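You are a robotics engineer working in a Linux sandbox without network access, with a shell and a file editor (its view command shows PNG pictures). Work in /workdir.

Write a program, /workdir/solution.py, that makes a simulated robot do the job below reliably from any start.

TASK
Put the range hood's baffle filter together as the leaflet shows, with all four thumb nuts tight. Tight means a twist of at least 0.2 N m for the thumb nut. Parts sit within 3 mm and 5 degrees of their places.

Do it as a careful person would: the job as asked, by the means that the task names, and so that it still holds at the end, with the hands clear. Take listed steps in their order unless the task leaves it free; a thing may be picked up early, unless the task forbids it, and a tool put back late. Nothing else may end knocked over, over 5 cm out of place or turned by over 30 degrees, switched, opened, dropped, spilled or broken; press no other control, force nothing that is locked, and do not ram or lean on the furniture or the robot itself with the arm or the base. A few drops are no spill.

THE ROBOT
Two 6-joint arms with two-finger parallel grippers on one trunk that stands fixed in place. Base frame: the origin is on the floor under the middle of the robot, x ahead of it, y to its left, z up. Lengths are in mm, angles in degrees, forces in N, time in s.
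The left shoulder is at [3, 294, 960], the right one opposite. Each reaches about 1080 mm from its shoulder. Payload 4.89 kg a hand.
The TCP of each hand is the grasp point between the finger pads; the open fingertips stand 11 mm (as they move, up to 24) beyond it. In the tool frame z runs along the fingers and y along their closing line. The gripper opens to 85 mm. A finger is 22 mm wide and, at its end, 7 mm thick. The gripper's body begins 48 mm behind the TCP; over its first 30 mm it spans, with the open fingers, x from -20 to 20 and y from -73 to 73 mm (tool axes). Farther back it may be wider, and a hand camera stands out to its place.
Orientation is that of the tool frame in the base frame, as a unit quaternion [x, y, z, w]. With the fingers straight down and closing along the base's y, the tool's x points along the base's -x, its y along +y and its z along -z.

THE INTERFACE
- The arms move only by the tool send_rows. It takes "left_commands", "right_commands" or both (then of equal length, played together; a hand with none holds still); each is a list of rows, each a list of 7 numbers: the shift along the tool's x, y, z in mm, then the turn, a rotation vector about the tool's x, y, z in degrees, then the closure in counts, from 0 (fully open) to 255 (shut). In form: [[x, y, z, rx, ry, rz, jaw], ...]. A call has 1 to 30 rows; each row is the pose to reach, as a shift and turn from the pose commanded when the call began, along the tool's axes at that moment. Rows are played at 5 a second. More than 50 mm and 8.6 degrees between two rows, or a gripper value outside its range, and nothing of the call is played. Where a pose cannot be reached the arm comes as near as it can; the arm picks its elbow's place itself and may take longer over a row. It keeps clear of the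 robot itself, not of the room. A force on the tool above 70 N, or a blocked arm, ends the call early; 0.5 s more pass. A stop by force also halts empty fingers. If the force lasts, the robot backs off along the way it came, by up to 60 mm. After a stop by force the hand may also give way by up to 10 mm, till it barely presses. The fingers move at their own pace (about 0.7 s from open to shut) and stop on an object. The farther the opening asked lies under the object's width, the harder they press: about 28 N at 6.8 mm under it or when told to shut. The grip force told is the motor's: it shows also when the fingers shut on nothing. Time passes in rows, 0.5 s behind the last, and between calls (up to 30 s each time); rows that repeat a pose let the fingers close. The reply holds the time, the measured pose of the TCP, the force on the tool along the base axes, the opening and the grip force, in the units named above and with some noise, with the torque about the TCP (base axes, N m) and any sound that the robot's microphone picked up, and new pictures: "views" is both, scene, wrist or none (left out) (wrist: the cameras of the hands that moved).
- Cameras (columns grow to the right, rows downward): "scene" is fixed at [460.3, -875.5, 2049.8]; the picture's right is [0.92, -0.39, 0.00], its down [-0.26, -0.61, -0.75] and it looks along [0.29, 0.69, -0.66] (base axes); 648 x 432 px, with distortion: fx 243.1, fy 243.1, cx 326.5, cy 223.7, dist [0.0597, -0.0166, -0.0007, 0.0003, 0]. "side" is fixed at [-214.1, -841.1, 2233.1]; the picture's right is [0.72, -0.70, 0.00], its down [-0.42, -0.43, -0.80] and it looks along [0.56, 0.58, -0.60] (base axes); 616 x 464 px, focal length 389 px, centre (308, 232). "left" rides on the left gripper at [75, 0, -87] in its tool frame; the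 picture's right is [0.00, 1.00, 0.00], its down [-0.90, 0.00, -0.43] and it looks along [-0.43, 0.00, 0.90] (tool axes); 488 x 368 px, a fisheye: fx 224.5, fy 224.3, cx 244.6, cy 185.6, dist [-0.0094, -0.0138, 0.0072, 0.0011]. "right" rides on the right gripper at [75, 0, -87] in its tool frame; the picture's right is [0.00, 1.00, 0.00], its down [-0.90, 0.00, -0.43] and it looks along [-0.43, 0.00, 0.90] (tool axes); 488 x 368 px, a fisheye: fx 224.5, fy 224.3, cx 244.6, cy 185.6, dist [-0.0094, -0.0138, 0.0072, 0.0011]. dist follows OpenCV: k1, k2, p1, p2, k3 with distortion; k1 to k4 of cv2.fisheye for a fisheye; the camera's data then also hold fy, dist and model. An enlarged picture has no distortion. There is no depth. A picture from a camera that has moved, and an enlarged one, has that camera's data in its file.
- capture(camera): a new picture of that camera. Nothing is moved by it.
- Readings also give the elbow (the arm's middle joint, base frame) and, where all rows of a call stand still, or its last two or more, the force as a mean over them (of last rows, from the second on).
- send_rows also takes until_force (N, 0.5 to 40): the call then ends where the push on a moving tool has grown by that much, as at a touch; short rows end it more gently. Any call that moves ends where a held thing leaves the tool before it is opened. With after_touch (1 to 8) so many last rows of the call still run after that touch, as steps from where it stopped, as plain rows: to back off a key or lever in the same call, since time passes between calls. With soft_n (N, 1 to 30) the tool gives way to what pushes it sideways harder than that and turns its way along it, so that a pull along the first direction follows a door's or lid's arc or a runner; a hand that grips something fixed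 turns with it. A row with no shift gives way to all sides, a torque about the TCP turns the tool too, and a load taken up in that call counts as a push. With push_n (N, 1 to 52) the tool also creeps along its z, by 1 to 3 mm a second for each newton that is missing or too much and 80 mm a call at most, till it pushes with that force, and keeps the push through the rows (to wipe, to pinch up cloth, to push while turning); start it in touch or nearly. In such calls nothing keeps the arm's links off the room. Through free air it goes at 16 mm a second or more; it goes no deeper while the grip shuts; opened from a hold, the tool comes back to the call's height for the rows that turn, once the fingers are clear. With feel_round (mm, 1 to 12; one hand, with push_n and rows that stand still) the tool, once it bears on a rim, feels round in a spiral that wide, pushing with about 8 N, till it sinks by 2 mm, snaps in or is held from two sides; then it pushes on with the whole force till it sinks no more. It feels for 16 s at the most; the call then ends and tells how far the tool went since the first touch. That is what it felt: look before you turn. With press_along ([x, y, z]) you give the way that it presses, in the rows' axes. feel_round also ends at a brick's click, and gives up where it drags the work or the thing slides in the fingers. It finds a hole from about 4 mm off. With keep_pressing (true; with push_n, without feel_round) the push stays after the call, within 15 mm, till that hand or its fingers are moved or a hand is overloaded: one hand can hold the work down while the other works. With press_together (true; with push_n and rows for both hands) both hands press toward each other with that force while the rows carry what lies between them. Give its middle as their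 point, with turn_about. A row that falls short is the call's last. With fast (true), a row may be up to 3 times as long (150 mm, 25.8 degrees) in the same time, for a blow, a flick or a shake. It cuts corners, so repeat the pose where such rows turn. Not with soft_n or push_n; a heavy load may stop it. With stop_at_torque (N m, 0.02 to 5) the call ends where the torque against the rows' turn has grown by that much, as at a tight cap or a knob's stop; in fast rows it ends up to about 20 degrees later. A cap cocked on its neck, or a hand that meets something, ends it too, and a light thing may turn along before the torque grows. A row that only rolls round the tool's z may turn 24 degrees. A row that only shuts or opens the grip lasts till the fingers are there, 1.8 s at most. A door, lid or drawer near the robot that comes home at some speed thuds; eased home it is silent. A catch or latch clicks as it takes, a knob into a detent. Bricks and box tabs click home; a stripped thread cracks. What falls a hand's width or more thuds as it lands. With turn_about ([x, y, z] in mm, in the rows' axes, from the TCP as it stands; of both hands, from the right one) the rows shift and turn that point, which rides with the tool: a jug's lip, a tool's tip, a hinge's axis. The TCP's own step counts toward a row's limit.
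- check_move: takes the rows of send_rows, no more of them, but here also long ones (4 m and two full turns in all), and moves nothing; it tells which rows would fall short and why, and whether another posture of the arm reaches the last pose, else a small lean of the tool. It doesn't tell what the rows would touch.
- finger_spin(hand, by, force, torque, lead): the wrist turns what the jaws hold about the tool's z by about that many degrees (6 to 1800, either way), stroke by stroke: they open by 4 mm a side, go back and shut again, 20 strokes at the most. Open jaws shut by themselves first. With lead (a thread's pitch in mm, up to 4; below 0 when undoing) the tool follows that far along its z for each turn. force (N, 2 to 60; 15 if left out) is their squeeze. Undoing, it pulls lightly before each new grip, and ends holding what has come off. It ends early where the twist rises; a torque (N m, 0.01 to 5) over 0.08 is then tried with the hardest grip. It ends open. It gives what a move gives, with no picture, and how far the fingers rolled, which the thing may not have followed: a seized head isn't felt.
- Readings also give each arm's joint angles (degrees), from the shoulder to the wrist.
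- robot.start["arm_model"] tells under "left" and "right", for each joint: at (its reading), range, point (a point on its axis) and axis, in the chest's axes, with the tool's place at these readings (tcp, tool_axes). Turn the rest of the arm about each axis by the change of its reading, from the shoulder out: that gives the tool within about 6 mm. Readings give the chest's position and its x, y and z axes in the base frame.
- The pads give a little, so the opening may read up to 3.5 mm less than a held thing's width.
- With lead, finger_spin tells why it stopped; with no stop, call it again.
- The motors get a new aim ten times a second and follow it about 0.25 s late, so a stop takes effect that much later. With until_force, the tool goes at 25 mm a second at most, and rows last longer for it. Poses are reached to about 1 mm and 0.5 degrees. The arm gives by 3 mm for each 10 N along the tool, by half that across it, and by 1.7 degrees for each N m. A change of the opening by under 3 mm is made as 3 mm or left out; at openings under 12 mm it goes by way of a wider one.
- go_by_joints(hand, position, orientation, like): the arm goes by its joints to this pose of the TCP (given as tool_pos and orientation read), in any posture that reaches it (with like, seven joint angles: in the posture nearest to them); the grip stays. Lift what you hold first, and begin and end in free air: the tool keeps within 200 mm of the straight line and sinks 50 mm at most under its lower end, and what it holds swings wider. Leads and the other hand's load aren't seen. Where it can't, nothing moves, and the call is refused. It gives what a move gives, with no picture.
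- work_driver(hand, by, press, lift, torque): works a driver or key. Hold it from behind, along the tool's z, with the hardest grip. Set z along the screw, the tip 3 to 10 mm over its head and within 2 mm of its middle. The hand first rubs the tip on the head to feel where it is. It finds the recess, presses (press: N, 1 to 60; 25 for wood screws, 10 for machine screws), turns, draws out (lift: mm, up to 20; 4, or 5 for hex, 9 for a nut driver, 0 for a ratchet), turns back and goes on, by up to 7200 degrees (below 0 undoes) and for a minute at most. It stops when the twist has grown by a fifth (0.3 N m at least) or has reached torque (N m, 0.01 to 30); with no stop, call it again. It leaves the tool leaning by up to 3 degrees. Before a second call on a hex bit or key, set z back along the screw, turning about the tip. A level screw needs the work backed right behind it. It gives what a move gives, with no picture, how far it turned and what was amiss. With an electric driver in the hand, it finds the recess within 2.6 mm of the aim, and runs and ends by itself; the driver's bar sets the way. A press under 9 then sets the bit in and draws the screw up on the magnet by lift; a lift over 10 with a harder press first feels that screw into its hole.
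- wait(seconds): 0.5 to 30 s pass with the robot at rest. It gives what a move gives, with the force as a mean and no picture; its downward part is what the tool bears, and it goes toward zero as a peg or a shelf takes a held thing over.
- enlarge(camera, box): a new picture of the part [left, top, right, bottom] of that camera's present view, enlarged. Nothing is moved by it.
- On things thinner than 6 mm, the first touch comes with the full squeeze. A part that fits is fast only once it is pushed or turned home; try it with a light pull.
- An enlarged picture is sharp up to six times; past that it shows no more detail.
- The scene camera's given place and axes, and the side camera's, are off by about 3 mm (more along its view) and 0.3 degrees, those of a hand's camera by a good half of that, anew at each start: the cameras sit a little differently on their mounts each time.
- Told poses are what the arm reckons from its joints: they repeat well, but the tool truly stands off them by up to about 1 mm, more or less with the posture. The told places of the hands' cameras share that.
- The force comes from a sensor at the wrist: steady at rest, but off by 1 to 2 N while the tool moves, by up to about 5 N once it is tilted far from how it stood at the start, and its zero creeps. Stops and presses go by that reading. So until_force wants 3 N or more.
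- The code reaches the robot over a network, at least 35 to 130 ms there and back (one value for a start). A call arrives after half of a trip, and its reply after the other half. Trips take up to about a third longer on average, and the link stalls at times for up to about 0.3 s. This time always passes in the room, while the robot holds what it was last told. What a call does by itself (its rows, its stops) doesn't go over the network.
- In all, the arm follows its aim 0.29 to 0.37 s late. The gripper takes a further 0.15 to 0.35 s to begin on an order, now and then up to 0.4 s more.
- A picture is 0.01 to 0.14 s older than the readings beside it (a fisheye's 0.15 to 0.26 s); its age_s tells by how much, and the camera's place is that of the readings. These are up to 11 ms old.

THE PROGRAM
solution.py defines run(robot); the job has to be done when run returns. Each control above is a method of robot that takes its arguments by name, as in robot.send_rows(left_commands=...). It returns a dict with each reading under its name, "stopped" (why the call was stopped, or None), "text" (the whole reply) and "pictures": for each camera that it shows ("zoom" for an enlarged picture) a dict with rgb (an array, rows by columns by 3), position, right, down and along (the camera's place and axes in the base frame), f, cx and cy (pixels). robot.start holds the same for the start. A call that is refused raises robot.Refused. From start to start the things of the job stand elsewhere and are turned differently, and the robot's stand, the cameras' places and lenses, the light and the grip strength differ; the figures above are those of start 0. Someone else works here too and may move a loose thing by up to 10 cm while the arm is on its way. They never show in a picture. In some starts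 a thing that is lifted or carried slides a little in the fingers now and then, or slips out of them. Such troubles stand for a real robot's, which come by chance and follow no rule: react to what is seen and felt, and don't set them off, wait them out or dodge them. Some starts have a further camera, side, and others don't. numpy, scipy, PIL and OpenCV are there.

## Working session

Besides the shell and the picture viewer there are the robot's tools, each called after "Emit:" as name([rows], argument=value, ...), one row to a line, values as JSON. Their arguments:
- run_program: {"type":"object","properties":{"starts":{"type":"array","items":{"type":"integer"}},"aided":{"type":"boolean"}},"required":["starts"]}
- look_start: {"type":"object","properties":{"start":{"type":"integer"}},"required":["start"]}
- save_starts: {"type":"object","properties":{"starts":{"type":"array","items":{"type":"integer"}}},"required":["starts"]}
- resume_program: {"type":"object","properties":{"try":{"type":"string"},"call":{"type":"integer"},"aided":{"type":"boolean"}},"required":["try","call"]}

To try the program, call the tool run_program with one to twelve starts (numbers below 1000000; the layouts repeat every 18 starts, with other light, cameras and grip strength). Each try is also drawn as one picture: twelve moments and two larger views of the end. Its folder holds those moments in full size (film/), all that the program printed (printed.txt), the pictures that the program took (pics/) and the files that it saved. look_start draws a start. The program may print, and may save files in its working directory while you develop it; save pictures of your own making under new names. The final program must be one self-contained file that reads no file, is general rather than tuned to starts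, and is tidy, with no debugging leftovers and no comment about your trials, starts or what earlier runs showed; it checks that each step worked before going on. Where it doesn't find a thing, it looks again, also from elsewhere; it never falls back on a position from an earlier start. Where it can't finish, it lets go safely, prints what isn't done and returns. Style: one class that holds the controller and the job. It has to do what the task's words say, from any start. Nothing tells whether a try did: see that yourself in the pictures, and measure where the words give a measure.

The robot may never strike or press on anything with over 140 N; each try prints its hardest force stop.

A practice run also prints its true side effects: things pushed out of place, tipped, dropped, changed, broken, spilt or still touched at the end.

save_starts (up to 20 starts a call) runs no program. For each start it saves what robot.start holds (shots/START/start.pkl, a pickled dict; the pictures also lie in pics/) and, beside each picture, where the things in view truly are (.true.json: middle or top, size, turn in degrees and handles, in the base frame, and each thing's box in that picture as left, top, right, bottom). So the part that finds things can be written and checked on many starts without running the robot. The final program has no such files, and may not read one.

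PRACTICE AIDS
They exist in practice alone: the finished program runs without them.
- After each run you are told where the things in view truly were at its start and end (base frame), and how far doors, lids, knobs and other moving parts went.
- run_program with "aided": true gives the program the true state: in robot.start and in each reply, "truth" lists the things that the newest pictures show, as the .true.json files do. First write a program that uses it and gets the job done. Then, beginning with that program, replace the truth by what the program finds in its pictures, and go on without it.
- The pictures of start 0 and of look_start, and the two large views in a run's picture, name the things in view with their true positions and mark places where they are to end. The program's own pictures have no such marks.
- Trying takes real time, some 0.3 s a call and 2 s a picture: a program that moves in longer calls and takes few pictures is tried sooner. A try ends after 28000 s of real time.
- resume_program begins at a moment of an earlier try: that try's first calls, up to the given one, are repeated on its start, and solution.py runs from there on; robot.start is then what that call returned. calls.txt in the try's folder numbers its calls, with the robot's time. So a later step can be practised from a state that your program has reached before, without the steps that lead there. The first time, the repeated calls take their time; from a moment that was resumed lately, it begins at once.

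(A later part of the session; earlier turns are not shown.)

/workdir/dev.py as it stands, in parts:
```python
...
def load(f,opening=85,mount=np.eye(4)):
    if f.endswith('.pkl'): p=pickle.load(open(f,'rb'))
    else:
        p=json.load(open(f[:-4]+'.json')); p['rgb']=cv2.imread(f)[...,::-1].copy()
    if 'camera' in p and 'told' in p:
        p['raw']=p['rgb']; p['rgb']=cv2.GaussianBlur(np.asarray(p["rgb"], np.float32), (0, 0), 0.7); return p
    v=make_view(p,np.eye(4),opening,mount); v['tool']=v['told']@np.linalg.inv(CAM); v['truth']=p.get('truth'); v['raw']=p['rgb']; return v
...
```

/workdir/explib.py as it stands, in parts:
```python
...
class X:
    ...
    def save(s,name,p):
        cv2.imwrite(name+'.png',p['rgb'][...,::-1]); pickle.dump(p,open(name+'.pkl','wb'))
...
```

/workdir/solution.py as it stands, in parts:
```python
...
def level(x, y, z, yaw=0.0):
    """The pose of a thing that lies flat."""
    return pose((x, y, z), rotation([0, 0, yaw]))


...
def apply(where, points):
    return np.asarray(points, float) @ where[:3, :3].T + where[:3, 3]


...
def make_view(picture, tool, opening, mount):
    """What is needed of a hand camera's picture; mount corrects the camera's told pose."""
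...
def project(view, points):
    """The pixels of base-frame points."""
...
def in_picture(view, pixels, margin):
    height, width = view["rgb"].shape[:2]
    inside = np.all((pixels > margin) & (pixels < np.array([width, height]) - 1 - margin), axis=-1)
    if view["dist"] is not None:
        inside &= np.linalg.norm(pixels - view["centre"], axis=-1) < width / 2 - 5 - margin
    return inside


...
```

View /workdir/v/end402.png

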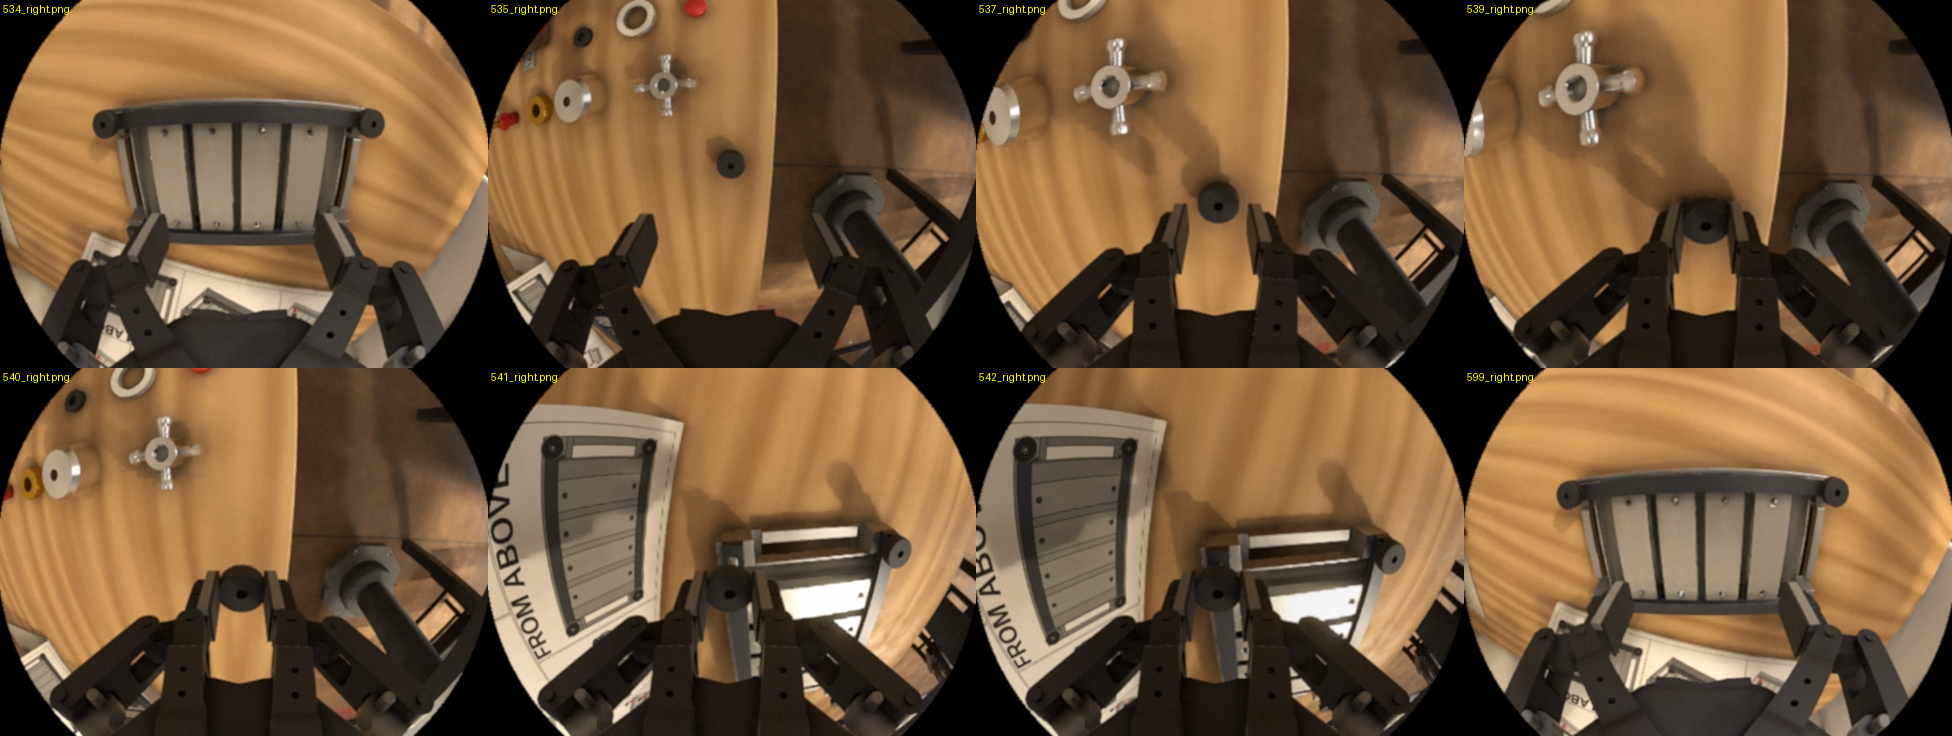

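View /workdir/v/inc.png

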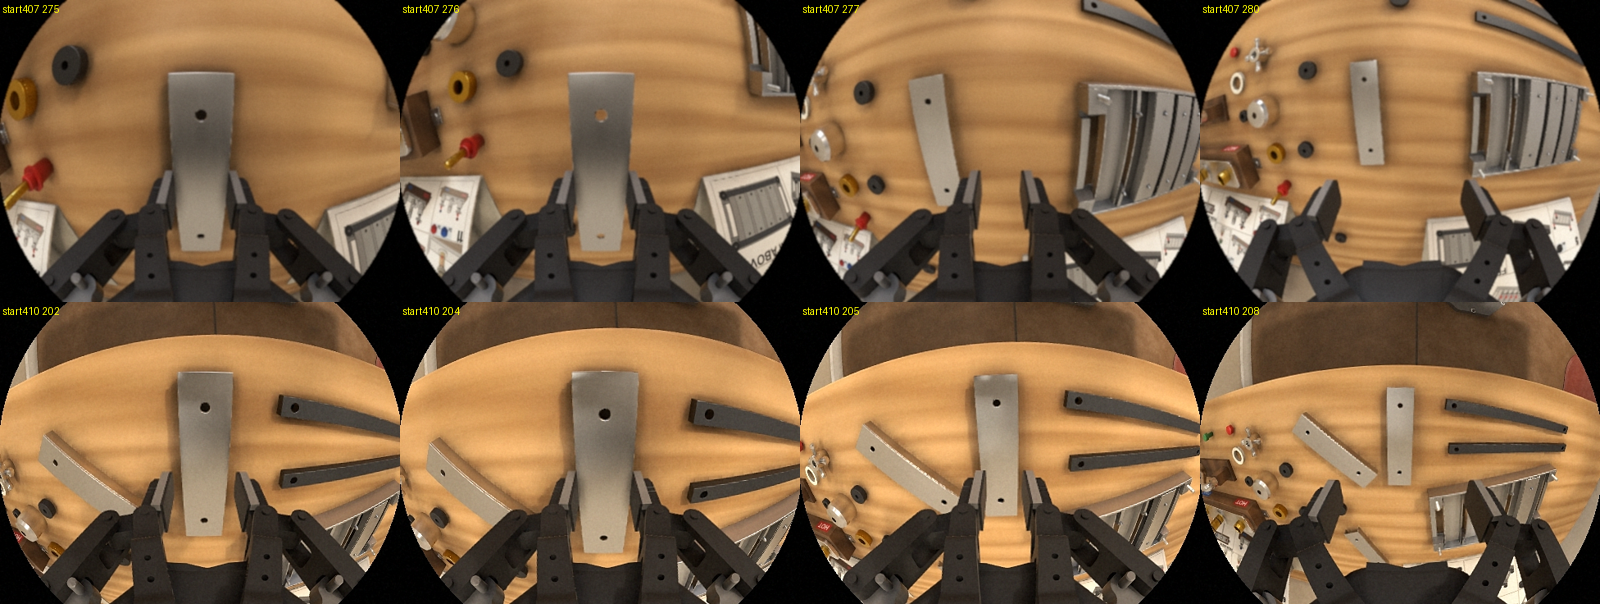

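```bash
cd /workdir && python3 - <<'EOF'
import glob, json, numpy as np
from PIL import Image, ImageDraw
import solution as S
frame=S.level(830,-150,740,17)
seats=S.apply(frame,[(x,y,51) for x in(-68,68) for y in(-123,123)])
print(seats.round())
fs=sorted(glob.glob('runs/043_start402/pics/*_right.json'))[-22:]
tiles=[]
for f in fs:
    j=json.load(open(f)); j['rgb']=np.array(Image.open(f[:-5]+'.png').convert('RGB'))
    v=S.make_view(j,np.eye(4),85,np.eye(4))
    p=S.project(v,seats[3:4]); 
    if S.in_picture(v,p,10)[0]:
        x,y=p[0]; a=Image.fromarray(j['rgb']).crop((int(x-40),int(y-40),int(x+40),int(y+40))).resize((240,240),Image.BICUBIC)
        d=ImageDraw.Draw(a); d.text((3,3),f.split('/')[-1][:3],fill=(255,255,0)); d.ellipse((117,117,123,123),outline=(255,0,255)); tiles.append(a)
im=Image.new('RGB',(240*6,240*((len(tiles)+5)//6)))
for i,a in enumerate(tiles): im.paste(a,((i%6)*240,(i//6)*240))
im.save('v/far402.png'); print(len(tiles))
a=Image.open('runs/043_start402/film/11_1455s.png'); print(a.size)
w,h=a.size; cx,cy=int(w*0.612),int(h*0.28)
a.crop((cx-45,cy-35,cx+45,cy+35)).resize((900,700),Image.BICUBIC).save('v/scene402.png')
EOF
```

```text
[[ 801. -288.  791.]
 [ 729.  -52.  791.]
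 [ 931. -248.  791.]
 [ 859.  -12.  791.]]
14
(640, 400)
```

View /workdir/v/far402.png

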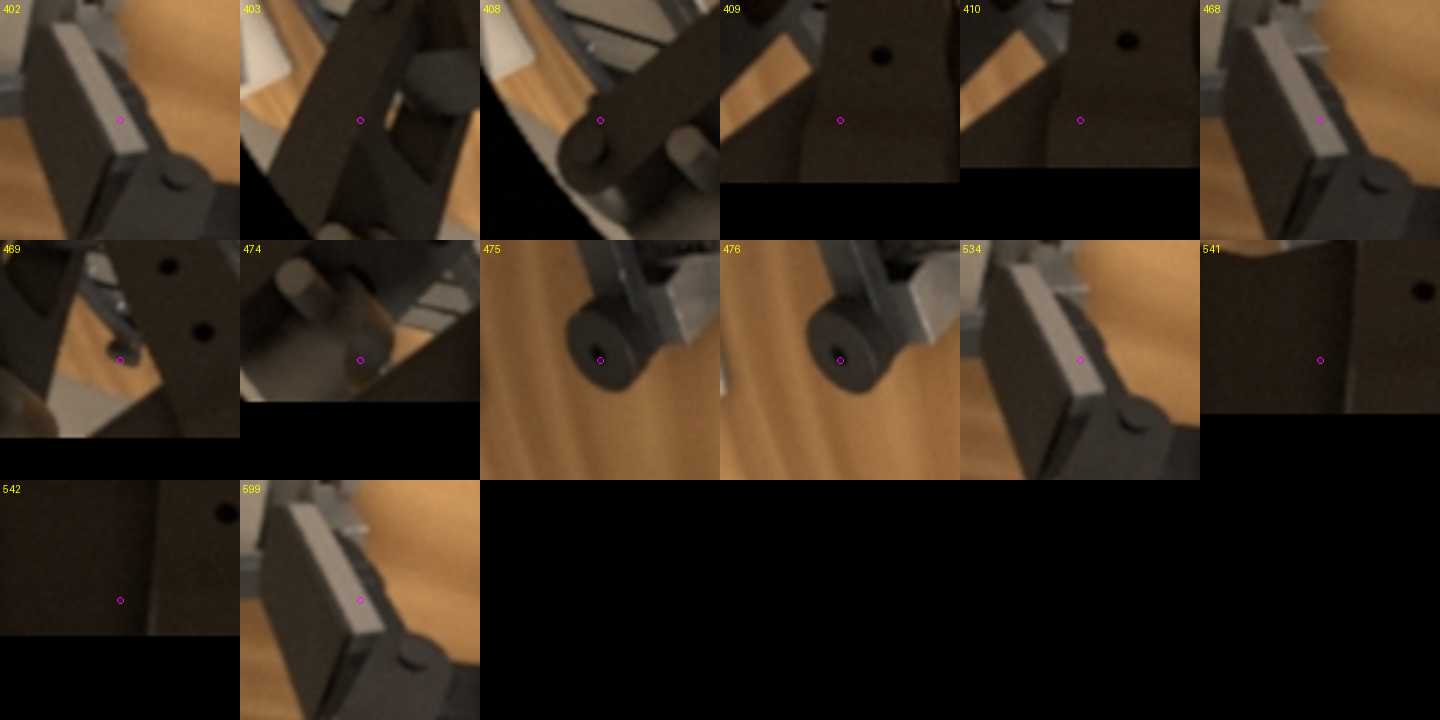

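```bash
cd /workdir && sed -n 745,1130p solution.py
```

```text
def like_turns(shape):
    """The turns about its upright after which a shape looks the same."""
    return range(0, 360, 15 if shape in ROUND else 180)


def seating_grips(kind):
    """The (offset, pitch) with which a part can be put on its seat; the plainest comes first."""
    if kind == "nut":
        return [(0, 0)]
    if kind == "bar":
        return [(46, 0)]
    return list(itertools.product((0, 22), (0, 6, 12)))


def plain_grip(kind):
    return grip_on(kind, *seating_grips(kind)[0])


def laying(kind, shape, grip):
    """The tool poses that lay down a part held in this shape, in its frame as it then lies.

    A part on edge is leant over until it falls flat. One that is upside down is stood on its far end, just
    past upright, and let down on its other face; meanwhile it pivots between the fingers.
    """
    length, width, height = SHAPES[shape]["size"]
    if shape in (kind, "upturned nut"):
        return [grip]
    if height > width:
        return [pose((0, height / 2, 0), rotation([42, 0, 0])) @ pose((0, width / 2, 0)) @ grip]
    pads = apply(grip, (4, 0, fingertip(width) - 5))
    return [pose((-length / 2, 0, 0), rotation([0, turn, 0])) @ pose(pads - (length / 2, 0, height), rotation([0, -pivot, 0]))
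            @ pose(-pads) @ grip for turn, pivot in np.linspace((103, 0), (174, 108), 13)]


def quarter_turns():
    """Two pairs of tool poses, before and after a quarter turn each: they take an upturned nut onto its rim, and then upright."""
    def holding(height, pitch, along, depth):
        return moved(downward(0, 0, height, 0, pitch), (along, 0, depth - fingertip(width_of("nut")), 0, 0, 0))

    return [(holding(5.1, -48, 6, 1.5), holding(13.4, 42, 6, 1.5)), (holding(13.4, -48, -2, 3.5), holding(9.9, 42, -2, 3.5))]


def seats_with(frame, seat, grip, stretch=0.987):
    """Whether the right hand reaches a seat of the frame with this grip."""
    return reaches("right", raised(frame @ seat, CARRY - seat[2, 3]) @ grip, stretch)


class FilterAssembly:
    """Finds the baffle filter's parts with the hand cameras and puts them together, step by step.

    The right hand does the work. The left only slides a part nearer that the right cannot reach.
    """

    def __init__(self, robot):
        self.robot = robot
        self.reply = robot.start
        self.aim = {hand: self.tool(hand) for hand in ARM_BASE}
        self.opening = {hand: WIDE_OPEN for hand in ARM_BASE}
        self.mount = {hand: np.eye(4) for hand in ARM_BASE}
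        self.table = USUAL_TABLE
        self.frame = None
        self.loose = []
        self.seated = []
        self.carried = None
        self.failed_grips = []
        self.bare = np.zeros(MAP_CELLS, np.uint8)
        self.work_area = None

    # ------------------------------------------------------------ moving

    def tool(self, hand="right"):
        return pose(self.reply[f"{hand}_tool_pos"], Rotation.from_quat(self.reply[f"{hand}_orientation"]).as_matrix())

    def width(self, hand="right"):
        return self.reply[f"{hand}_gripper_width"]

    def move(self, *targets, hand="right", opening=None, pace=40.0, hold=0, **options):
        """Take the tool along straight lines through the targets, pace mm a row. Tells whether it got there unhindered."""
        if opening is not None:
            self.opening[hand] = float(np.clip(opening, 0, WIDE_OPEN))
        stances = [stance_of(self.aim[hand])]
        for target in targets:
            change = stance_of(target) - stances[-1]
            count = int(np.ceil(max(np.linalg.norm(change[:3]) / pace, np.linalg.norm(change[3:]) / 6)))
            stances += list(stances[-1] + change * np.linspace(0, 1, count + 1)[1:, None])
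        path = [downward(*stance) for stance in stances[1:] + stances[-1:] * max(hold, len(stances) == 1)]
        pieces = np.array_split(path, int(np.ceil(len(path) / 30)))
        for piece in pieces:
            rows = [[*map(float, step_between(self.aim[hand], where)), jaw_counts(self.opening[hand])] for where in piece]
            shown = {} if piece is pieces[-1] else {"views": "none"}
            self.reply = self.robot.send_rows(**{f"{hand}_commands": rows, **options, **shown})
            miss = step_between(piece[-1], self.tool(hand))
            if self.reply["stopped"] or np.linalg.norm(miss[:3]) > 8 or np.linalg.norm(miss[3:]) > 3:
                self.aim[hand] = self.tool(hand)
                return False
            loaded = np.linalg.norm(self.reply[f"{hand}_contact_force"]) > 3.5
            self.aim[hand] = moved(piece[-1], (1 if "push_n" in options else 0 if loaded else 0.3) * miss)
        return True

    def set_jaws(self, opening, **options):
        self.move(opening=opening, hold=3, **options)

    def roll(self, angle, pace, opening, **options):
        """Set the jaws, then roll the right tool about its own axis, pace degrees a row; clockwise from above is positive."""
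        angles = np.linspace(0, angle, int(np.ceil(abs(angle) / pace)) + 1)
        self.reply = self.robot.send_rows(right_commands=[[0, 0, 0, 0, 0, float(turn), jaw_counts(opening)] for turn in angles], **options)
        self.aim["right"], self.opening["right"] = self.tool(), opening

    def rise(self, height, hand="right", **options):
        """Go straight up until the TCP is that high over the table, drawing in where the arm's reach asks for it."""
        above = raised(self.aim[hand], max(0.0, self.table + height - self.aim[hand][2, 3]))
        return self.move(drawn_in(hand, above), hand=hand, **options)

    def travel(self, target, hand="right", **options):
        """Park the other hand, and go to the target. Tells whether the tool got there."""
        other = "left" if hand == "right" else "right"
        if apart(self.aim[other], PARKED[other]) > 20:
            self.move(*self.way(other, PARKED[other]), hand=other)
        return self.move(*self.way(hand, target), hand=hand, **options)

    def way(self, hand, target):
        """A way at the greater of both heights; a long one keeps to the near side of the frame's middle, clear of the leaflet."""
        start, end = stance_of(self.aim[hand]), stance_of(target)
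        start[2] = end[2] = max(start[2], end[2])
        limit = self.frame[0, 3] if self.frame is not None and apart(self.aim[hand], target) > 150 else np.inf
        near = [np.r_[min(stance[0], limit), stance[1:]] for stance in (start, end)]
        across = np.linspace(*near, 2 + int(np.abs(end - start)[3:].max() / 24))
        return [drawn_in(hand, downward(*stance)) for stance in (start, *across, end)] + [target]

    def lower(self, *targets, hand="right", pace=5.0, force=6.0):
        """Go through the targets, but no farther than a touch. Tells how far over the last the tool ended."""
        self.move(*targets, hand=hand, pace=pace, until_force=force)
        return self.tool(hand)[2, 3] - targets[-1][2, 3]

    def feel(self, point):
        """Touch down with shut fingers. Tells how far over the point they met something; they go 10 mm under it at the most."""
        tool = pressing_on(point, yaw_of(self.frame), 12)
        above = drawn_in("right", raised(tool, self.table + CARRY - point[2]))
        self.travel(above, opening=0, hold=3 if self.width() > 5 else 0)
        excess = self.lower(raised(tool, 8)) + 8
        if excess < 10:
            excess = self.lower(raised(tool, -10), pace=1.0, force=5) - 10
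        self.move(above)
        return excess

    # ------------------------------------------------------------ looking

    def view(self, hand="right"):
        """The picture of the last reply, or a new one."""
        if hand not in (self.reply.get("pictures") or {}) or self.reply["stopped"]:
            self.move(hand=hand, hold=2, views="wrist")
        view = make_view(self.reply["pictures"][hand], self.tool(hand), self.width(hand), self.mount[hand])
        return view

    def look_from(self, where, hand="right", opening=WIDE_OPEN, **options):
        self.travel(drawn_in(hand, where), hand, opening=opening, hold=2, views="wrist", **options)
        return self.view(hand)

    def fitted(self, frame):
        """The seated parts, as pairs of kind and pose, with the frame there."""
        return [(kind, frame @ seat) for kind, seat in self.seated]

    def solids(self, without=None):
        """The frame and all parts, as pairs of kind and pose."""
        loose = [(part["kind"], part["pose"]) for part in self.loose if part is not without]
        return [("frame", self.frame), *self.fitted(self.frame), *loose]

    def on_table(self, where):
        """The pose laid flat on the table, with the one of a part's two like ends ahead that points away from the robot."""
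        return level(*where[:2, 3], self.table, wrapped(yaw_of(where), 180))

    def follow_frame(self, view, held=(), reach=5.0):
        """Refine the frame's pose. Tells whether the frame is still about where it was.

        Past a held part the frame's heading shows less well, so it is kept unless the frame has clearly moved.
        """
        solids = [*self.fitted(self.frame), *held]
        found = fit_lying(view, "frame", self.frame, reach, solids)
        if held and np.all(np.abs(step_between(self.frame, found["pose"])[[0, 1, 5]]) < (2, 2, 0.8)):
            found = fit(view, "frame", self.frame, (1.5, 1.5, 0, 0, 0, 0), (2, 2, 0.3, 0.03, 0.03, 0.02), solids)
        if found["quality"] > 0.4:
            self.frame = self.on_table(found["pose"])
        return found["quality"] > 0.4

    def take_stock(self, view):
        """Bring the frame's place, the list of loose parts and the map of the table up to date with a picture."""
        flat = top_view(view, self.table + 12)
        outlines = sorted(find_outlines(flat) + find_discs(flat), reverse=True)
        for score, _, x, y, yaw in [outline for outline in outlines if outline[1] == "frame"][:1]:
            guess = level(x, y, self.table, yaw)
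            if self.frame is None or apart(guess, self.frame) > 12 or abs(wrapped(yaw - yaw_of(self.frame), 180)) > 5:
                found = fit_lying(view, "frame", guess, 8, self.fitted(guess), sink=2)
                if found["quality"] > 0.4 and score > 0.6:
                    self.frame = self.on_table(found["pose"])
        taken = [] if self.frame is None else [footprint("frame", self.frame)]
        self.loose = [part for part in self.loose if not shows_wood(flat, part["kind"], part["pose"])]
        for outline in outlines:
            part = None if outline[1] == "frame" else self.identify(view, outline, taken)
            if part:
                taken.append(footprint(part["kind"], part["pose"]))
                rivals = [old for old in self.loose if overlap(footprint(old["kind"], old["pose"]), taken[-1]) > 0.3]
                if all(part["score"] > old["score"] - 0.12 and (part["score"] > SURE or old["score"] <= SURE) for old in rivals):
                    self.forget(*rivals)
                    self.loose.append(part)
        self.forget(*(part for part in self.loose if self.on_frame(part["kind"], part["pose"])))
        self.map_table(view)

    def on_frame(self, kind, where):
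        return self.frame is not None and overlap(footprint(kind, where), footprint("frame", self.frame)) > 0.3

    def known(self, *kinds):
        return [part for part in self.loose if part["kind"] in kinds and part["score"] > SURE]

    def remember(self, kind, where):
        self.loose.append({"kind": kind, "pose": self.on_table(where), "score": SURE + 0.05, "view": None})
        return self.loose[-1]

    def forget(self, *parts):
        self.loose = [part for part in self.loose if not any(part is gone for gone in parts)]

    def identify(self, view, outline, taken):
        """The part that an outline belongs to, if any."""
        score, kind, x, y, yaw = outline
        shape, guess = "cover" if kind == "channel" else kind, level(x, y, self.table, yaw)
        if any(overlap(footprint(shape, guess), other) > 0.3 for other in taken):
            return None
        found = fit_lengthwise(view, shape, guess)
        if kind == "channel":
            holes = shows_holes(view, found["pose"])
            if holes is None:
                return None
            kind = "cover" if holes else "trough"
            found = found if holes else fit_lengthwise(view, kind, self.on_table(found["pose"]))
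        if found["quality"] < 0.3:
            return None
        return {"kind": kind, "pose": self.on_table(found["pose"]), "score": score, "view": view}

    def map_table(self, view):
        """Mark the table as bare where the picture shows wood or one of the filter's own parts."""
        flat = top_view(view, self.table)
        column, row = map_cells(flat["points"][flat["seen"] & (flat["foreign"] < 0.3) & ~flat["gaudy"]]).T
        self.bare[row, column] = 1
        for part in self.loose:
            cv2.fillConvexPoly(self.bare, map_cells(footprint(part["kind"], part["pose"], 8)), 1)
        if self.frame is not None:
            cv2.fillConvexPoly(self.bare, map_cells(footprint("frame", self.frame, 12)), 1)

    def survey(self, lookouts, until=lambda: False):
        """Look over the table from these places, or until what is sought has been found."""
        for where in lookouts:
            if until():
                return
            self.take_stock(self.look_from(where))

    def over_frame(self, turn=0.0, height=140.0):
        return downward(self.frame[0, 3] - 20, self.frame[1, 3], self.table + height, yaw_of(self.frame) + turn)

    def find_frame(self):
        """Measure the frame from above; if it is not where it was, first look for it all over the table."""
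        for lookout in [None, *LOOKOUTS, *MORE_LOOKOUTS]:
            known = self.frame
            if lookout is not None:
                self.take_stock(self.look_from(lookout))
            if lookout is None or self.frame is not known:
                view = self.look_from(self.over_frame())
                self.take_stock(view)
                if self.follow_frame(view, reach=10):
                    return
        raise Unfinished("the frame was not found again")

    # ------------------------------------------------------------ getting ready

    def prepare(self):
        """Find everything, feel the table's height and learn how the right hand's camera sits."""
        self.survey(LOOKOUTS)
        self.survey(MORE_LOOKOUTS, until=lambda: self.frame is not None)
        if self.frame is None:
            raise Unfinished("the frame was not found")
        outlines = [footprint(part["kind"], part["pose"]) for part in self.known(*SHAPES)]
        self.work_area = cv2.convexHull(np.vstack([footprint("frame", self.frame), *outlines]))
        if not any(self.feel_table() and self.calibrate() for _ in range(4)):
            raise Unfinished("the frame could not be measured")

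    def feel_table(self):
        """Touch the table through the empty frame."""
        self.take_stock(self.look_from(self.over_frame()))
        excess = self.feel(apply(self.frame, (-10, -40, 0)))
        if abs(excess) > 7:
            return False
        self.table += excess
        for where in [self.frame] + [part["pose"] for part in self.loose]:
            where[2, 3] = self.table
        return True

    def calibrate(self):
        """Find the camera mount with which views of the frame, from different sides, agree."""
        views = [self.look_from(self.over_frame(turn, height)) for turn, height in ((-70, 140), (70, 110), (0, 140), (0, 70))]
        state = np.zeros(9)

        def unpack(values):
            return moved(self.frame, (*values[:2], 0, 0, 0, values[2])), moved(np.eye(4), values[3:])

        def misses(values):
            frame, mount = unpack(values)
            across = [np.sum((project({**view, "camera": view["told"] @ mount}, apply(frame, found["points"])) - found["pixels"])
                             * found["normal"], 1) * np.sqrt(found["weight"]) for view, found in zip(views, fits)]
            return np.concatenate([*across, values[3:] / (2, 2, 2, 0.2, 0.2, 0.2)])

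        for reach, sink in ((7, 4), (2, 1), (0.5, 0.3)):
            frame, mount = unpack(state)
            fits = [fit_lying({**view, "camera": view["told"] @ mount}, "frame", frame, reach, sink=sink) for view in views]
            if min(found["quality"] for found in fits) < 0.3:
                return False
            state = least_squares(misses, state, loss="soft_l1", x_scale="jac", max_nfev=20).x
        if max(apart(found["pose"], frame) for found in fits) > 0.8:
            return False
        self.frame, self.mount["right"] = unpack(state)
        return True

    # ------------------------------------------------------------ choosing grips and places

    def height_maps(self, without=None):
        """How high things stand on the table, grown sideways by a tight and by a wide margin."""
        clutter = cv2.morphologyEx(1 - self.bare, cv2.MORPH_OPEN, np.ones((5, 5), np.uint8))
        heights = clutter.astype(np.float32) * CLUTTER_HEIGHT
        tops = [apply(where, [(low[0], low[1], high[2]), (high[0], low[1], high[2]), high, (low[0], high[1], high[2])])
                for kind, where in self.solids(without) for low, high in SHAPES[kind]["boxes"]]
        for top in sorted(tops, key=lambda corners: corners[:, 2].max()):
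            cv2.fillConvexPoly(heights, map_cells(top), float(top[:, 2].max() - self.table))
        return [cv2.dilate(heights, cv2.getStructuringElement(cv2.MORPH_ELLIPSE, (size, size))) for size in (3, 13)]

    def crowding(self, maps, points):
        """A cost for how far these points reach into things on the table, or come close to them."""
        column, row = map_cells(points).T
        tight, wide = (np.clip(heights[row, column] - np.maximum(points[:, 2] - self.table, 0), 0, None) for heights in maps)
        return 10 * np.sum(np.minimum(tight / 5, 1)) + 0.3 * np.sum(np.minimum(wide / 5, 1))

    def hindrance(self, maps, tool, opening):
        """A cost for things in the hand's way with the tool there, and for each time that this grip has failed."""
        failures = sum(np.linalg.norm(step_between(tool, failed)) < 8 for failed in self.failed_grips)
        return 25 * failures + self.crowding(maps, apply(tool, hand_points(opening)))

    def ways_to_pick(self, part, seat):
        """Grips that take a part straight to its seat, or that take a nut to a nearer place."""
        kind = part["kind"]
        grips = [(0, pitch) for pitch in range(0, 37, 3)] if kind == "nut" else seating_grips(kind)
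        for turn, (offset, pitch) in itertools.product(like_turns(kind), grips):
            grip = grip_on(kind, offset, pitch)
            tool = part["pose"] @ level(0, 0, 0, turn) @ grip
            direct = (offset, pitch) in seating_grips(kind) and seats_with(self.frame, seat, grip)
            if reaches("right", tool) and (direct or kind == "nut"):
                swing = abs(yaw_of(tool) - yaw_of(self.frame @ seat))
                yield {"action": "seat" if direct else "lift nearer", "hand": "right", "tool": tool, "grip": grip,
                       "opening": width_of(kind) + 8, "cost": DETOUR * (not direct) + pitch + 0.2 * offset + 0.05 * swing}

    def ways_to_slide(self, part):
        """Places for the shut fingertips on a long part, to slide it over the table."""
        kind, half = part["kind"], SHAPES[part["kind"]]["size"][0] / 2 - 9
        for hand, along, yaw, pitch in itertools.product(ARM_BASE, np.linspace(-half, half, 7), range(-45, 76, 15), (10, 20, 30, 36, 42)):
            tool = pressing_on(apply(part["pose"], (along, 0, TOP[kind])), yaw, pitch)
            if reaches(hand, tool, 0.99) and clears_counter(hand, tool):
                yield {"action": "slide nearer", "hand": hand, "tool": tool, "grip": np.linalg.inv(part["pose"]) @ tool, "opening": 0,
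                       "cost": DETOUR * (1 if hand == "right" else 3) + pitch + 0.2 * abs(along) + 0.05 * abs(yaw - 20)}

    def plan_for(self, part, seat):
        """The best way to deal with a part, if there is any."""
        maps = self.height_maps(without=part)
        plans = [*self.ways_to_pick(part, seat), *(() if part["kind"] == "nut" else self.ways_to_slide(part))]
        for plan in plans:
            plan["cost"] += self.hindrance(maps, plan["tool"], plan["opening"])
            plan.update(part=part, kind=part["kind"], shape=part["kind"])
        return min(plans, key=lambda plan: plan["cost"], default=None)

    def plan_next(self, kind, seat):
        """The best plan for any loose part of a kind; looks over the table again if there is none."""
        def plans():
            return [plan for plan in (self.plan_for(part, seat) for part in self.known(kind)) if plan]

        choice = plans()
        if not choice:
            self.survey(sorted(LOOKOUTS + MORE_LOOKOUTS, key=lambda where: apart(where, self.aim["right"])), until=plans)
            choice = plans()
        if not choice:
            raise Unfinished(f"no {kind} was found within reach")
        return min(choice, key=lambda plan: plan["cost"] + 0.03 * apart(plan["tool"], self.frame))
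```

```bash
cd /workdir && sed -n 1130,1547p solution.py
```

```text
    def free_spot(self, plan, here):
        """A clear place near here from which a part can go straight to the frame. A sliding part needs a clear way there."""
        hand, kind, sliding = plan["hand"], plan["kind"], plan["action"] == "slide nearer"
        maps, half = self.height_maps(without=plan["part"]), SHAPES[kind]["size"] * (0.5, 0.5, 0)
        tools, room = laying(kind, plan["shape"], plan["grip"])[::4], 0 if sliding else width_of(plan["shape"]) + 14
        if plan["shape"] == "upturned nut":
            tools += quarter_turns()[0]
        moving = np.vstack([box_points([(-half, half)], (24, 4, 1)), *(apply(tool, hand_points(room)) for tool in tools)])
        gripping = apply(plain_grip(kind), hand_points(width_of(kind) + 14))
        (left, top), (right, bottom) = self.work_area.min((0, 1)), self.work_area.max((0, 1))
        yaws = (yaw_of(here),) if sliding else (0, 30, -30, 85, -85)
        best, least = plan["part"]["pose"], np.inf
        for x, y, yaw in itertools.product(np.arange(left, right, 16), np.arange(top, bottom, 16), yaws):
            spot = level(x, y, self.table, yaw)
            cost = 0.05 * apart(spot, here) + 0.05 * abs(yaw - yaw_of(here))
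            if cost >= least or self.on_frame(kind, spot) or not reaches("right", spot @ plain_grip(kind), 0.965):
                continue
            inside = all(cv2.pointPolygonTest(self.work_area, corner.tolist(), True) > -10 for corner in footprint(kind, spot))
            if inside and all(reaches(hand, spot @ tool, 0.985) and clears_counter(hand, spot @ tool) for tool in tools):
                passed = [here + share * (spot - here) for share in np.linspace(0.1, 1, 10)] if sliding else [spot]
                cost += 3 * (self.crowding(maps, apply(spot, gripping)) + max(self.crowding(maps, apply(at, moving)) for at in passed))
                if cost < least:
                    best, least = spot, cost
        return best

    # ------------------------------------------------------------ taking and moving parts

    def holds(self, kind):
        return -5 < self.width() - width_of(kind) < 3

    def held_at(self, plan):
        """Where the right hand has the part."""
        return self.tool() @ np.linalg.inv(plan["grip"])

    def close_in(self, plan, seat):
        """Look at the planned part from close above. Gives the plan made anew from that picture, if the part is still there."""
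        old = plan["part"]
        x, y, _, yaw, pitch, _ = stance_of(plan["tool"])
        pitch = min(pitch, 24)
        view = self.look_from(level(x, y, self.table, yaw) @ downward(-pitch, 0, HOVER + 1.4 * pitch, 0, pitch), plan["hand"])
        self.forget(old)
        self.take_stock(view)
        for part in self.loose:
            if part["view"] is view and part["kind"] == old["kind"] and apart(part["pose"], old["pose"]) < 40:
                part["score"] = max(part["score"], old["score"])
                return self.plan_for(part, seat)
        seen = lying_at(view, old["kind"], old["pose"])  # close beside other things, a part has no outline of its own
        return None if seen is None else self.plan_for(self.remember(old["kind"], seen), seat)

    def slide_nearer(self, plan):
        """Press on the part with shut fingers and draw it to a free spot."""
        hand, tool, part = plan["hand"], plan["tool"], plan["part"]
        spot = self.free_spot(plan, part["pose"])
        if self.travel(drawn_in(hand, raised(tool, CARRY)), hand, opening=0, hold=3):
            self.lower(raised(tool, 18), hand=hand)
            if 1 < self.lower(raised(tool, -5), hand=hand, pace=2, force=5) < 20:
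                end = pose(spot[:3, 3] - part["pose"][:3, 3]) @ self.aim[hand]
                self.move(end, hand=hand, pace=8, push_n=6, press_along=[float(share) for share in -end[2, :3]])
                part["pose"] = self.on_table(self.tool(hand) @ np.linalg.inv(plan["grip"]))
        self.failed_grips.append(tool)
        self.rise(HOVER, hand)

    def grasp(self, plan):
        """Close the fingers on the part, and measure how they have it. Gives its pose as the camera sees it, or None."""
        kind, tool = plan["kind"], plan["tool"]
        lying = tool @ np.linalg.inv(plan["grip"])
        if not (self.travel(drawn_in("right", raised(tool, 55)), opening=plan["opening"])
                and self.move(drawn_in("right", raised(tool, 22)), pace=15, hold=2, views="wrist")
                and lying_at(self.view(), kind, lying) is not None and self.lower(tool) < 2.5):
            return None
        self.set_jaws(width_of(kind) - SQUEEZE, views="wrist")
        seen = lying_at(self.view(), kind, lying) if self.holds(kind) else None
        if seen is not None:
            plan["grip"] = np.linalg.inv(level(*seen[:2, 3], self.table, yaw_of(seen))) @ self.tool()
        return seen

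    def pick(self, plan):
        """Take the part and lift it. Tells whether the hand holds it."""
        kind = plan["kind"]
        seen = self.grasp(plan)
        if seen is None:
            self.failed_grips.append(plan["tool"])
            self.set_jaws(plan["opening"])
            self.rise(HOVER)
            if sum(apart(failed, plan["tool"]) < 30 for failed in self.failed_grips) > 2:
                self.forget(plan["part"])
                self.recover(plan, plan["part"]["pose"])
            return False
        self.forget(plan["part"])
        self.carried, seen_in_hand = plan, np.linalg.inv(self.tool()) @ seen
        self.rise(CARRY + plan["grip"][2, 3], pace=15, hold=2, views="wrist")
        if self.holds(kind):
            self.allow_for_slide(plan, self.tool() @ seen_in_hand)
            return True
        self.recover(plan, self.held_at(plan))
        return False

    def allow_for_slide(self, plan, expected):
        """Correct the grip if the lifted part has slid between the pads; this shows best against the bare table."""
        found = fit(self.view(), plan["kind"], expected, (2, 0, 7, 0, 0, 0), (5, 0.5, 5, 0.1, 0.1, 0.3))
        slide = step_between(expected, found["pose"])[:3]
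        if found["quality"] > 0.4 and np.linalg.norm(slide) > 1.8:
            plan["grip"] = pose(-slide) @ plan["grip"]

    def lay_down(self, plan):
        """Lay the held part on a free spot of the table. Gives that spot; None if the part was lost on the way."""
        first, *others = laying(plan["kind"], plan["shape"], plan["grip"])
        for _ in range(3):
            spot = self.free_spot(plan, self.on_table(self.held_at(plan)))
            self.travel(drawn_in("right", raised(spot @ first, CARRY)), pace=30)
            if not self.holds(plan["shape"]):
                return None
            excess = self.lower(raised(spot @ first, 30), raised(spot @ first, -12), pace=3, force=5) - 12
            if excess < 10:
                break
            cv2.fillConvexPoly(self.bare, map_cells(footprint(plan["kind"], spot)), 0)
        if others:
            self.move(*(raised(spot @ tool, excess) for tool in others), pace=6, until_force=20)
        self.carried = None
        self.set_jaws(width_of(plan["shape"]) + 10)
        self.move(drawn_in("right", moved(self.aim["right"], (0, 0, -30, 0, 0, 0))), pace=10)
        self.rise(HOVER)
        return spot

    def put_down(self, plan):
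        spot = self.lay_down(plan)
        if spot is None:
            self.recover(plan, self.held_at(plan))
        else:
            self.remember(plan["kind"], spot)

    # ------------------------------------------------------------ getting a fallen part back

    def recover(self, plan, where):
        """Find a part that came down there or a little way back, and see to it that it lies on the table, right way up."""
        print(f"A {plan['kind']} is not where it should be; looking for it.")
        kind, origin, self.carried = plan["kind"], plan["part"]["pose"], None
        landing = where = pose(where[:3, 3] + (origin - where)[:3, 3] * 40 / max(apart(origin, where), 40))
        wanted, sound, sound_before = len(self.known(kind)) + 1, list(self.loose), len(self.loose)
        self.rise(HOVER)

        def strays():
            return [part for part in self.loose if part["kind"] in POSTURES[kind]
                    and all(apart(part["pose"], old["pose"]) > 6 for old in sound)]

        for radius, turns in SEARCHES:
            views = [self.look_from(level(*where[:2, 3], self.table, turn) @ downward(-20, 0, 60 + radius)) for turn in turns]
            self.follow_frame(views[1], reach=8)
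            self.take_stock(views[1])
            hints = [part["pose"] for part in strays() if part["score"] > SURE]
            self.forget(*strays())
            shape, fallen = find_fallen(views, kind, where[:3, 3], radius, self.table + self.height_maps()[1], self.solids())
            if fallen is None:
                if not hints and radius > SEARCHES[0][0]:
                    self.survey(LOOKOUTS + MORE_LOOKOUTS, until=lambda: any(part["score"] > SURE for part in strays()))
                    hints = [part["pose"] for part in strays() if part["score"] > SURE]
                where = min(hints, key=lambda hint: apart(hint, landing), default=landing)
                continue
            found = "cover" if shape == "cover" and any(shows_holes(view, fallen) for view in views) else kind
            flat = fallen[2, 3] < self.table + 3
            if shape != found or not flat or self.on_frame(found, fallen):
                where = self.retrieve(found, shape, self.on_table(fallen) if flat else fallen)
                continue
            sound.append(self.remember(found, fallen))
            if len(self.known(kind)) >= wanted:
                return
            where = landing
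        if len(sound) == sound_before:
            raise Unfinished(f"a {kind} that slipped from the fingers was not got back")

    def ways_to_retrieve(self, kind, shape, where):
        """Grips on a part in this shape and pose.

        Held by its end, one that is upside down can be turned over. One that is gripped askew turns square in the jaws.
        """
        inverted = shape != kind and shape in POSTURES
        grips = [(grip_on(shape, offset, pitch), shape if inverted else kind, DETOUR * inverted + 0.15 * abs(offset) + 0.3 * pitch)
                 for offset, pitch in itertools.product((0,) if kind == "nut" else (0, 22, -22, 44, -44), (0, 10, 20, 30))]
        if inverted:
            grips.append((raised(grip_on(shape, 58, 36), -3), kind, 0))
        for turn, askew, room, (grip, laid_as, cost) in itertools.product(like_turns(shape), (0, 20, -20), (5, 10, 18), grips):
            tool = where @ level(0, 0, 0, turn) @ pose(turn=rotation([askew, 0, 0])) @ grip
            if reaches("right", tool):
                yield {"action": "lift nearer", "hand": "right", "kind": laid_as, "shape": shape, "part": {"pose": self.on_table(where)},
                       "tool": tool, "grip": grip, "opening": width_of(shape) + room, "cost": cost + 5 * abs(askew) - 0.5 * room}

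    def retrieve(self, kind, shape, where):
        """Take a part from where it lies, however tilted, and lay it on the table. Gives the place to look for it next."""
        maps = self.height_maps()
        plan = min(self.ways_to_retrieve(kind, shape, where), default=None,
                   key=lambda plan: plan["cost"] + self.hindrance(maps, plan["tool"], plan["opening"]))
        if plan is None:
            return where
        before = moved(plan["tool"], (0, 0, -30, 0, 0, 0))
        self.travel(drawn_in("right", raised(before, 35)), opening=plan["opening"])
        if self.lower(before, plan["tool"], pace=3) < 6:
            self.set_jaws(width_of(shape) - SQUEEZE)
            if self.holds(shape) and self.rise(HOVER, pace=5, until_force=12):
                self.carried = plan
                spot = self.lay_down(plan)
                if spot is not None and shape == "upturned nut":
                    self.turn_nut_over(spot)
                return self.held_at(plan) if spot is None else spot
            self.set_jaws(plan["opening"])
        self.failed_grips.append(plan["tool"])
        self.rise(HOVER, pace=10)
        return where

    def turn_nut_over(self, spot):
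        """Give the nut that lies there two quarter turns, as far as the fingers get hold of it."""
        for grips in quarter_turns():
            before, after = (spot @ grip for grip in grips)
            if self.travel(raised(before, 25), opening=width_of("nut") + 16) and self.lower(before, pace=3) < 3:
                self.set_jaws(width_of("nut") - SQUEEZE)
                if self.holds("nut") and self.move(raised(before, 25), raised(after, 25), pace=10):
                    self.lower(raised(after, -4), pace=1.5, force=4)
                self.set_jaws(width_of("nut") + 10)
            self.move(raised(self.aim["right"], 25), pace=10)
        self.rise(HOVER)

    # ------------------------------------------------------------ seating parts

    def line_up(self, plan, seat, height):
        """Bring the held part over its seat, that high over the table, and measure the frame from there."""
        target = raised(self.frame @ seat, height - seat[2, 3]) @ plan["grip"]
        if not (self.travel(drawn_in("right", target), pace=30, hold=2, views="wrist") and self.holds(plan["kind"])):
            return False
        view = self.view()
        return self.follow_frame(view, [(plan["kind"], self.held_at(plan))])

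    def enter_channel(self, plan, seat):
        """Put a trough's or cover's near end in first, draw it to the rail, and let the far end down.

        Beside a neighbour it is let go a little high, where the fingers' ribs still clear that. Tells whether it went in.
        """
        kind, grip = plan["kind"], plan["grip"]
        end = SHAPES[kind]["size"][0] / 2

        def with_near_end(shift, height, tilt):
            return self.frame @ seat @ pose((shift - end, 0, height - seat[2, 3]), rotation([0, -tilt, 0])) @ pose((end, 0, 0)) @ grip

        ribs = apply(grip, [(x, 0, fingertip(self.width()) - RIB_SETBACK) for x in (-7, 7)])
        beside = any(other == kind and apart(at, seat) < 50 for other, at in self.seated)
        gap = max(SHAPES[kind]["size"][2] - ribs[:, 2].min(), 0) if beside else -1.5
        self.move(with_near_end(4, RIM + 8, 8), pace=5)
        short = self.lower(with_near_end(4, RIM - 5, 8), pace=2)
        if short > 2.5:
            return False
        self.move(with_near_end(-0.8, RIM - 5, 8), pace=1.5)
        short = self.lower(with_near_end(-0.8, RIM - 5, 0), with_near_end(-0.3, seat[2, 3] + gap, 0), pace=1.5) + gap
        return short < max(gap, 0) + 2.5

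    def enter_on_studs(self, plan, seat):
        """Lower a bar over its studs, or a nut to the thread and start it there. Tells whether it went on."""
        kind, home = plan["kind"], self.frame @ seat @ plan["grip"]
        self.move(raised(home, ENTRY[kind] - seat[2, 3]), hold=1)
        short = self.lower(raised(home, -4), pace=1.5) - 4
        if kind == "nut" and THREAD_START + 1.2 < short < THREAD_START + 7:
            self.move(hold=3, push_n=6, feel_round=3)
            short = self.tool()[2, 3] - home[2, 3]
        return short < 2.5 if kind == "bar" else short < THREAD_START + 2 and self.start_thread(plan)

    def start_thread(self, plan):
        """Give the held nut half a turn under a light push. Tells whether it then holds against a light pull."""
        axis = self.held_at(plan)[:3, 3]
        self.move(*(swung(self.aim["right"], axis, -angle) for angle in range(29, 175, 29)), push_n=5)
        height = self.tool()[2, 3]
        self.move(raised(self.aim["right"], 7), pace=0.6, until_force=4)
        return self.tool()[2, 3] < height + 3

    def twist(self, start, angle, pace, torque):
        """From this tool pose grip the nut, turn it on, let go and roll back. Tells whether the twist reached that torque."""
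        self.move(start)
        self.roll(angle, pace, 0, stop_at_torque=torque)
        reached = "torque" in (self.reply["stopped"] or "") and self.holds("nut")
        self.roll(yaw_of(self.aim["right"]) - yaw_of(start), 24, width_of("nut") + 10)
        return reached

    def screw_down(self, nut):
        """Turn a started nut down to its seat and tighten it. Gives the twist that was felt; 0 if it did not get tight."""
        start = raised(nut, 1.5) @ grip_on("nut")
        self.set_jaws(width_of("nut") + 10)
        self.travel(start, pace=10)
        for _ in range(16):
            if self.twist(start, 192, 16, SEATED_TWIST):
                for torque in TIGHT_TWISTS:
                    if self.twist(start, 58, 2, torque):
                        return torque
        return 0

    def heights(self, kind, where):
        """How far over that place the part is felt, at each of its spots."""
        return np.array([self.feel(apply(where, (along, 0, TOP[kind]))) for along in TOUCH_SPOTS[kind]])

    def finish_nut(self, place, seat):
        """Tighten the nut that has been started at this place. Tells whether it is tight on its seat; if not, it has come off."""
        nut = level(*place[:2], self.table + seat[2, 3], yaw_of(self.frame @ seat))
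        for _ in range(3):
            torque = self.screw_down(nut)
            self.move(raised(self.aim["right"], 32), pace=10)
            excess = self.heights("nut", nut)[0]
            if excess < -3:
                return False
            if torque and excess < 2.2:
                print(f"A thumb nut is on its seat, tightened to {torque} N m.")
                return True
            self.find_frame()
            nut = self.frame @ seat
        raise Unfinished("a nut would not turn tight")

    def insert(self, plan, seat, nudge):
        """Put the held part on its seat and let go. Tells whether it is then felt to sit there; if not, it is loose again."""
        kind = plan["kind"]
        enter = self.enter_channel if kind in ("trough", "cover") else self.enter_on_studs
        entered = self.line_up(plan, seat, CARRY) and self.line_up(plan, seat, ENTRY[kind]) and enter(plan, seat @ level(*nudge, 0))
        where, held = self.held_at(plan), self.holds(kind)
        if held and not entered:
            self.rise(CARRY + 25 + plan["grip"][2, 3], pace=10)
            self.put_down(plan)
            return False
        self.carried = None
        if apart(where, self.frame @ seat) < 10:
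            if kind == "nut":
                if held and self.finish_nut(where[:3, 3], seat):
                    return True
            else:
                self.set_jaws(width_of(kind) + 4)
                self.move(raised(self.aim["right"], 32), pace=10)
                if np.all(np.abs(self.heights(kind, self.frame @ seat)) < 2.2):
                    return True
        self.recover(plan, where)
        return False

    def pull_frame(self, kind):
        """Pull the frame by its near bar, no farther than the hand needs to reach all seats of this kind."""
        way = (ARM_BASE["right"] - self.frame[:3, 3]) * (1, 1, 0)
        goals = []
        for distance, swing in itertools.product(range(10, 120, 2), np.linspace(-0.2, 0.5, 8)):
            turn = min(distance * swing, 18)
            goal = pose(way / np.linalg.norm(way) * distance) @ self.frame @ level(0, 0, 0, turn)
            if all(seats_with(goal, seat, plain_grip(kind), 0.975) for other, seat in STEPS if other == kind):
                bumps = sum(overlap(footprint("frame", goal, 20), footprint(part["kind"], part["pose"])) for part in self.loose)
                goals.append((distance + 1.5 * abs(turn) + 40 * bumps, distance, turn, goal))
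        bars = [seat for other, seat in self.seated if other == "bar"]
        if not goals or not bars:
            raise Unfinished("the frame is out of reach")
        _, distance, turn, goal = min(goals, key=lambda entry: entry[0])
        lever = FRAME_DRAG_RADIUS ** 2 * np.radians(turn) / distance
        handle = bars[0] @ grip_on("bar", -min((0, 46, 92), key=lambda between_pins: abs(between_pins - lever)))
        self.travel(raised(self.frame @ handle, 40), opening=width_of("bar") + 6)
        if self.lower(self.frame @ handle, pace=3) < 2.5:
            self.set_jaws(width_of("bar") - SQUEEZE)
            if self.move(goal @ handle, pace=3, until_force=25):
                self.frame = goal
            self.set_jaws(width_of("bar") + 6)
        self.move(raised(self.aim["right"], 40), pace=10)

    def bring_within_reach(self, kind, seat):
        for _ in range(4):
            if any(seats_with(self.frame, seat, grip_on(kind, *how), 0.984) for how in seating_grips(kind)):
                return
            self.pull_frame(kind)
            self.find_frame()
        raise Unfinished("the frame could not be brought within reach")

    # ------------------------------------------------------------ the steps

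    def fit_part(self, kind, seat):
        """Get one part of this kind onto the seat."""
        nudges = itertools.cycle(NUDGES)
        for _ in range(20):
            self.bring_within_reach(kind, seat)
            plan = self.close_in(self.plan_next(kind, seat), seat)
            if plan is None:
                continue
            if plan["action"] == "slide nearer":
                self.slide_nearer(plan)
            elif not self.pick(plan):
                continue
            elif plan["action"] == "lift nearer":
                self.put_down(plan)
            elif self.insert(plan, seat, next(nudges)):
                return
            else:
                self.find_frame()
        raise Unfinished(f"a {kind} could not be seated")

    def assemble(self):
        self.prepare()
        for kind, seat in STEPS:
            self.fit_part(kind, seat)
            self.seated.append((kind, seat))
            self.find_frame()

    def withdraw(self):
        """Lay down what is still held, and take the hands clear."""
        if self.carried and self.holds(self.carried["shape"]):
            self.rise(CARRY + 25 + self.carried["grip"][2, 3], pace=10)
            self.put_down(self.carried)
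        self.set_jaws(self.width() + 4)
        self.travel(PARKED["right"])

    def run(self):
        for stage in (self.assemble, self.withdraw):
            try:
                stage()
            except (Unfinished, self.robot.Refused) as trouble:
                print(f"Stopped: {trouble}")
        missing = collections.Counter(kind for kind, _ in STEPS[len(self.seated):])
        if missing:
            print("Not done:", ", ".join(f"{count} x {kind}" for kind, count in missing.items()), "still to be fitted.")
        else:
            print("The filter is put together, and all four nuts are tight.")


def run(robot):
    FilterAssembly(robot).run()
```

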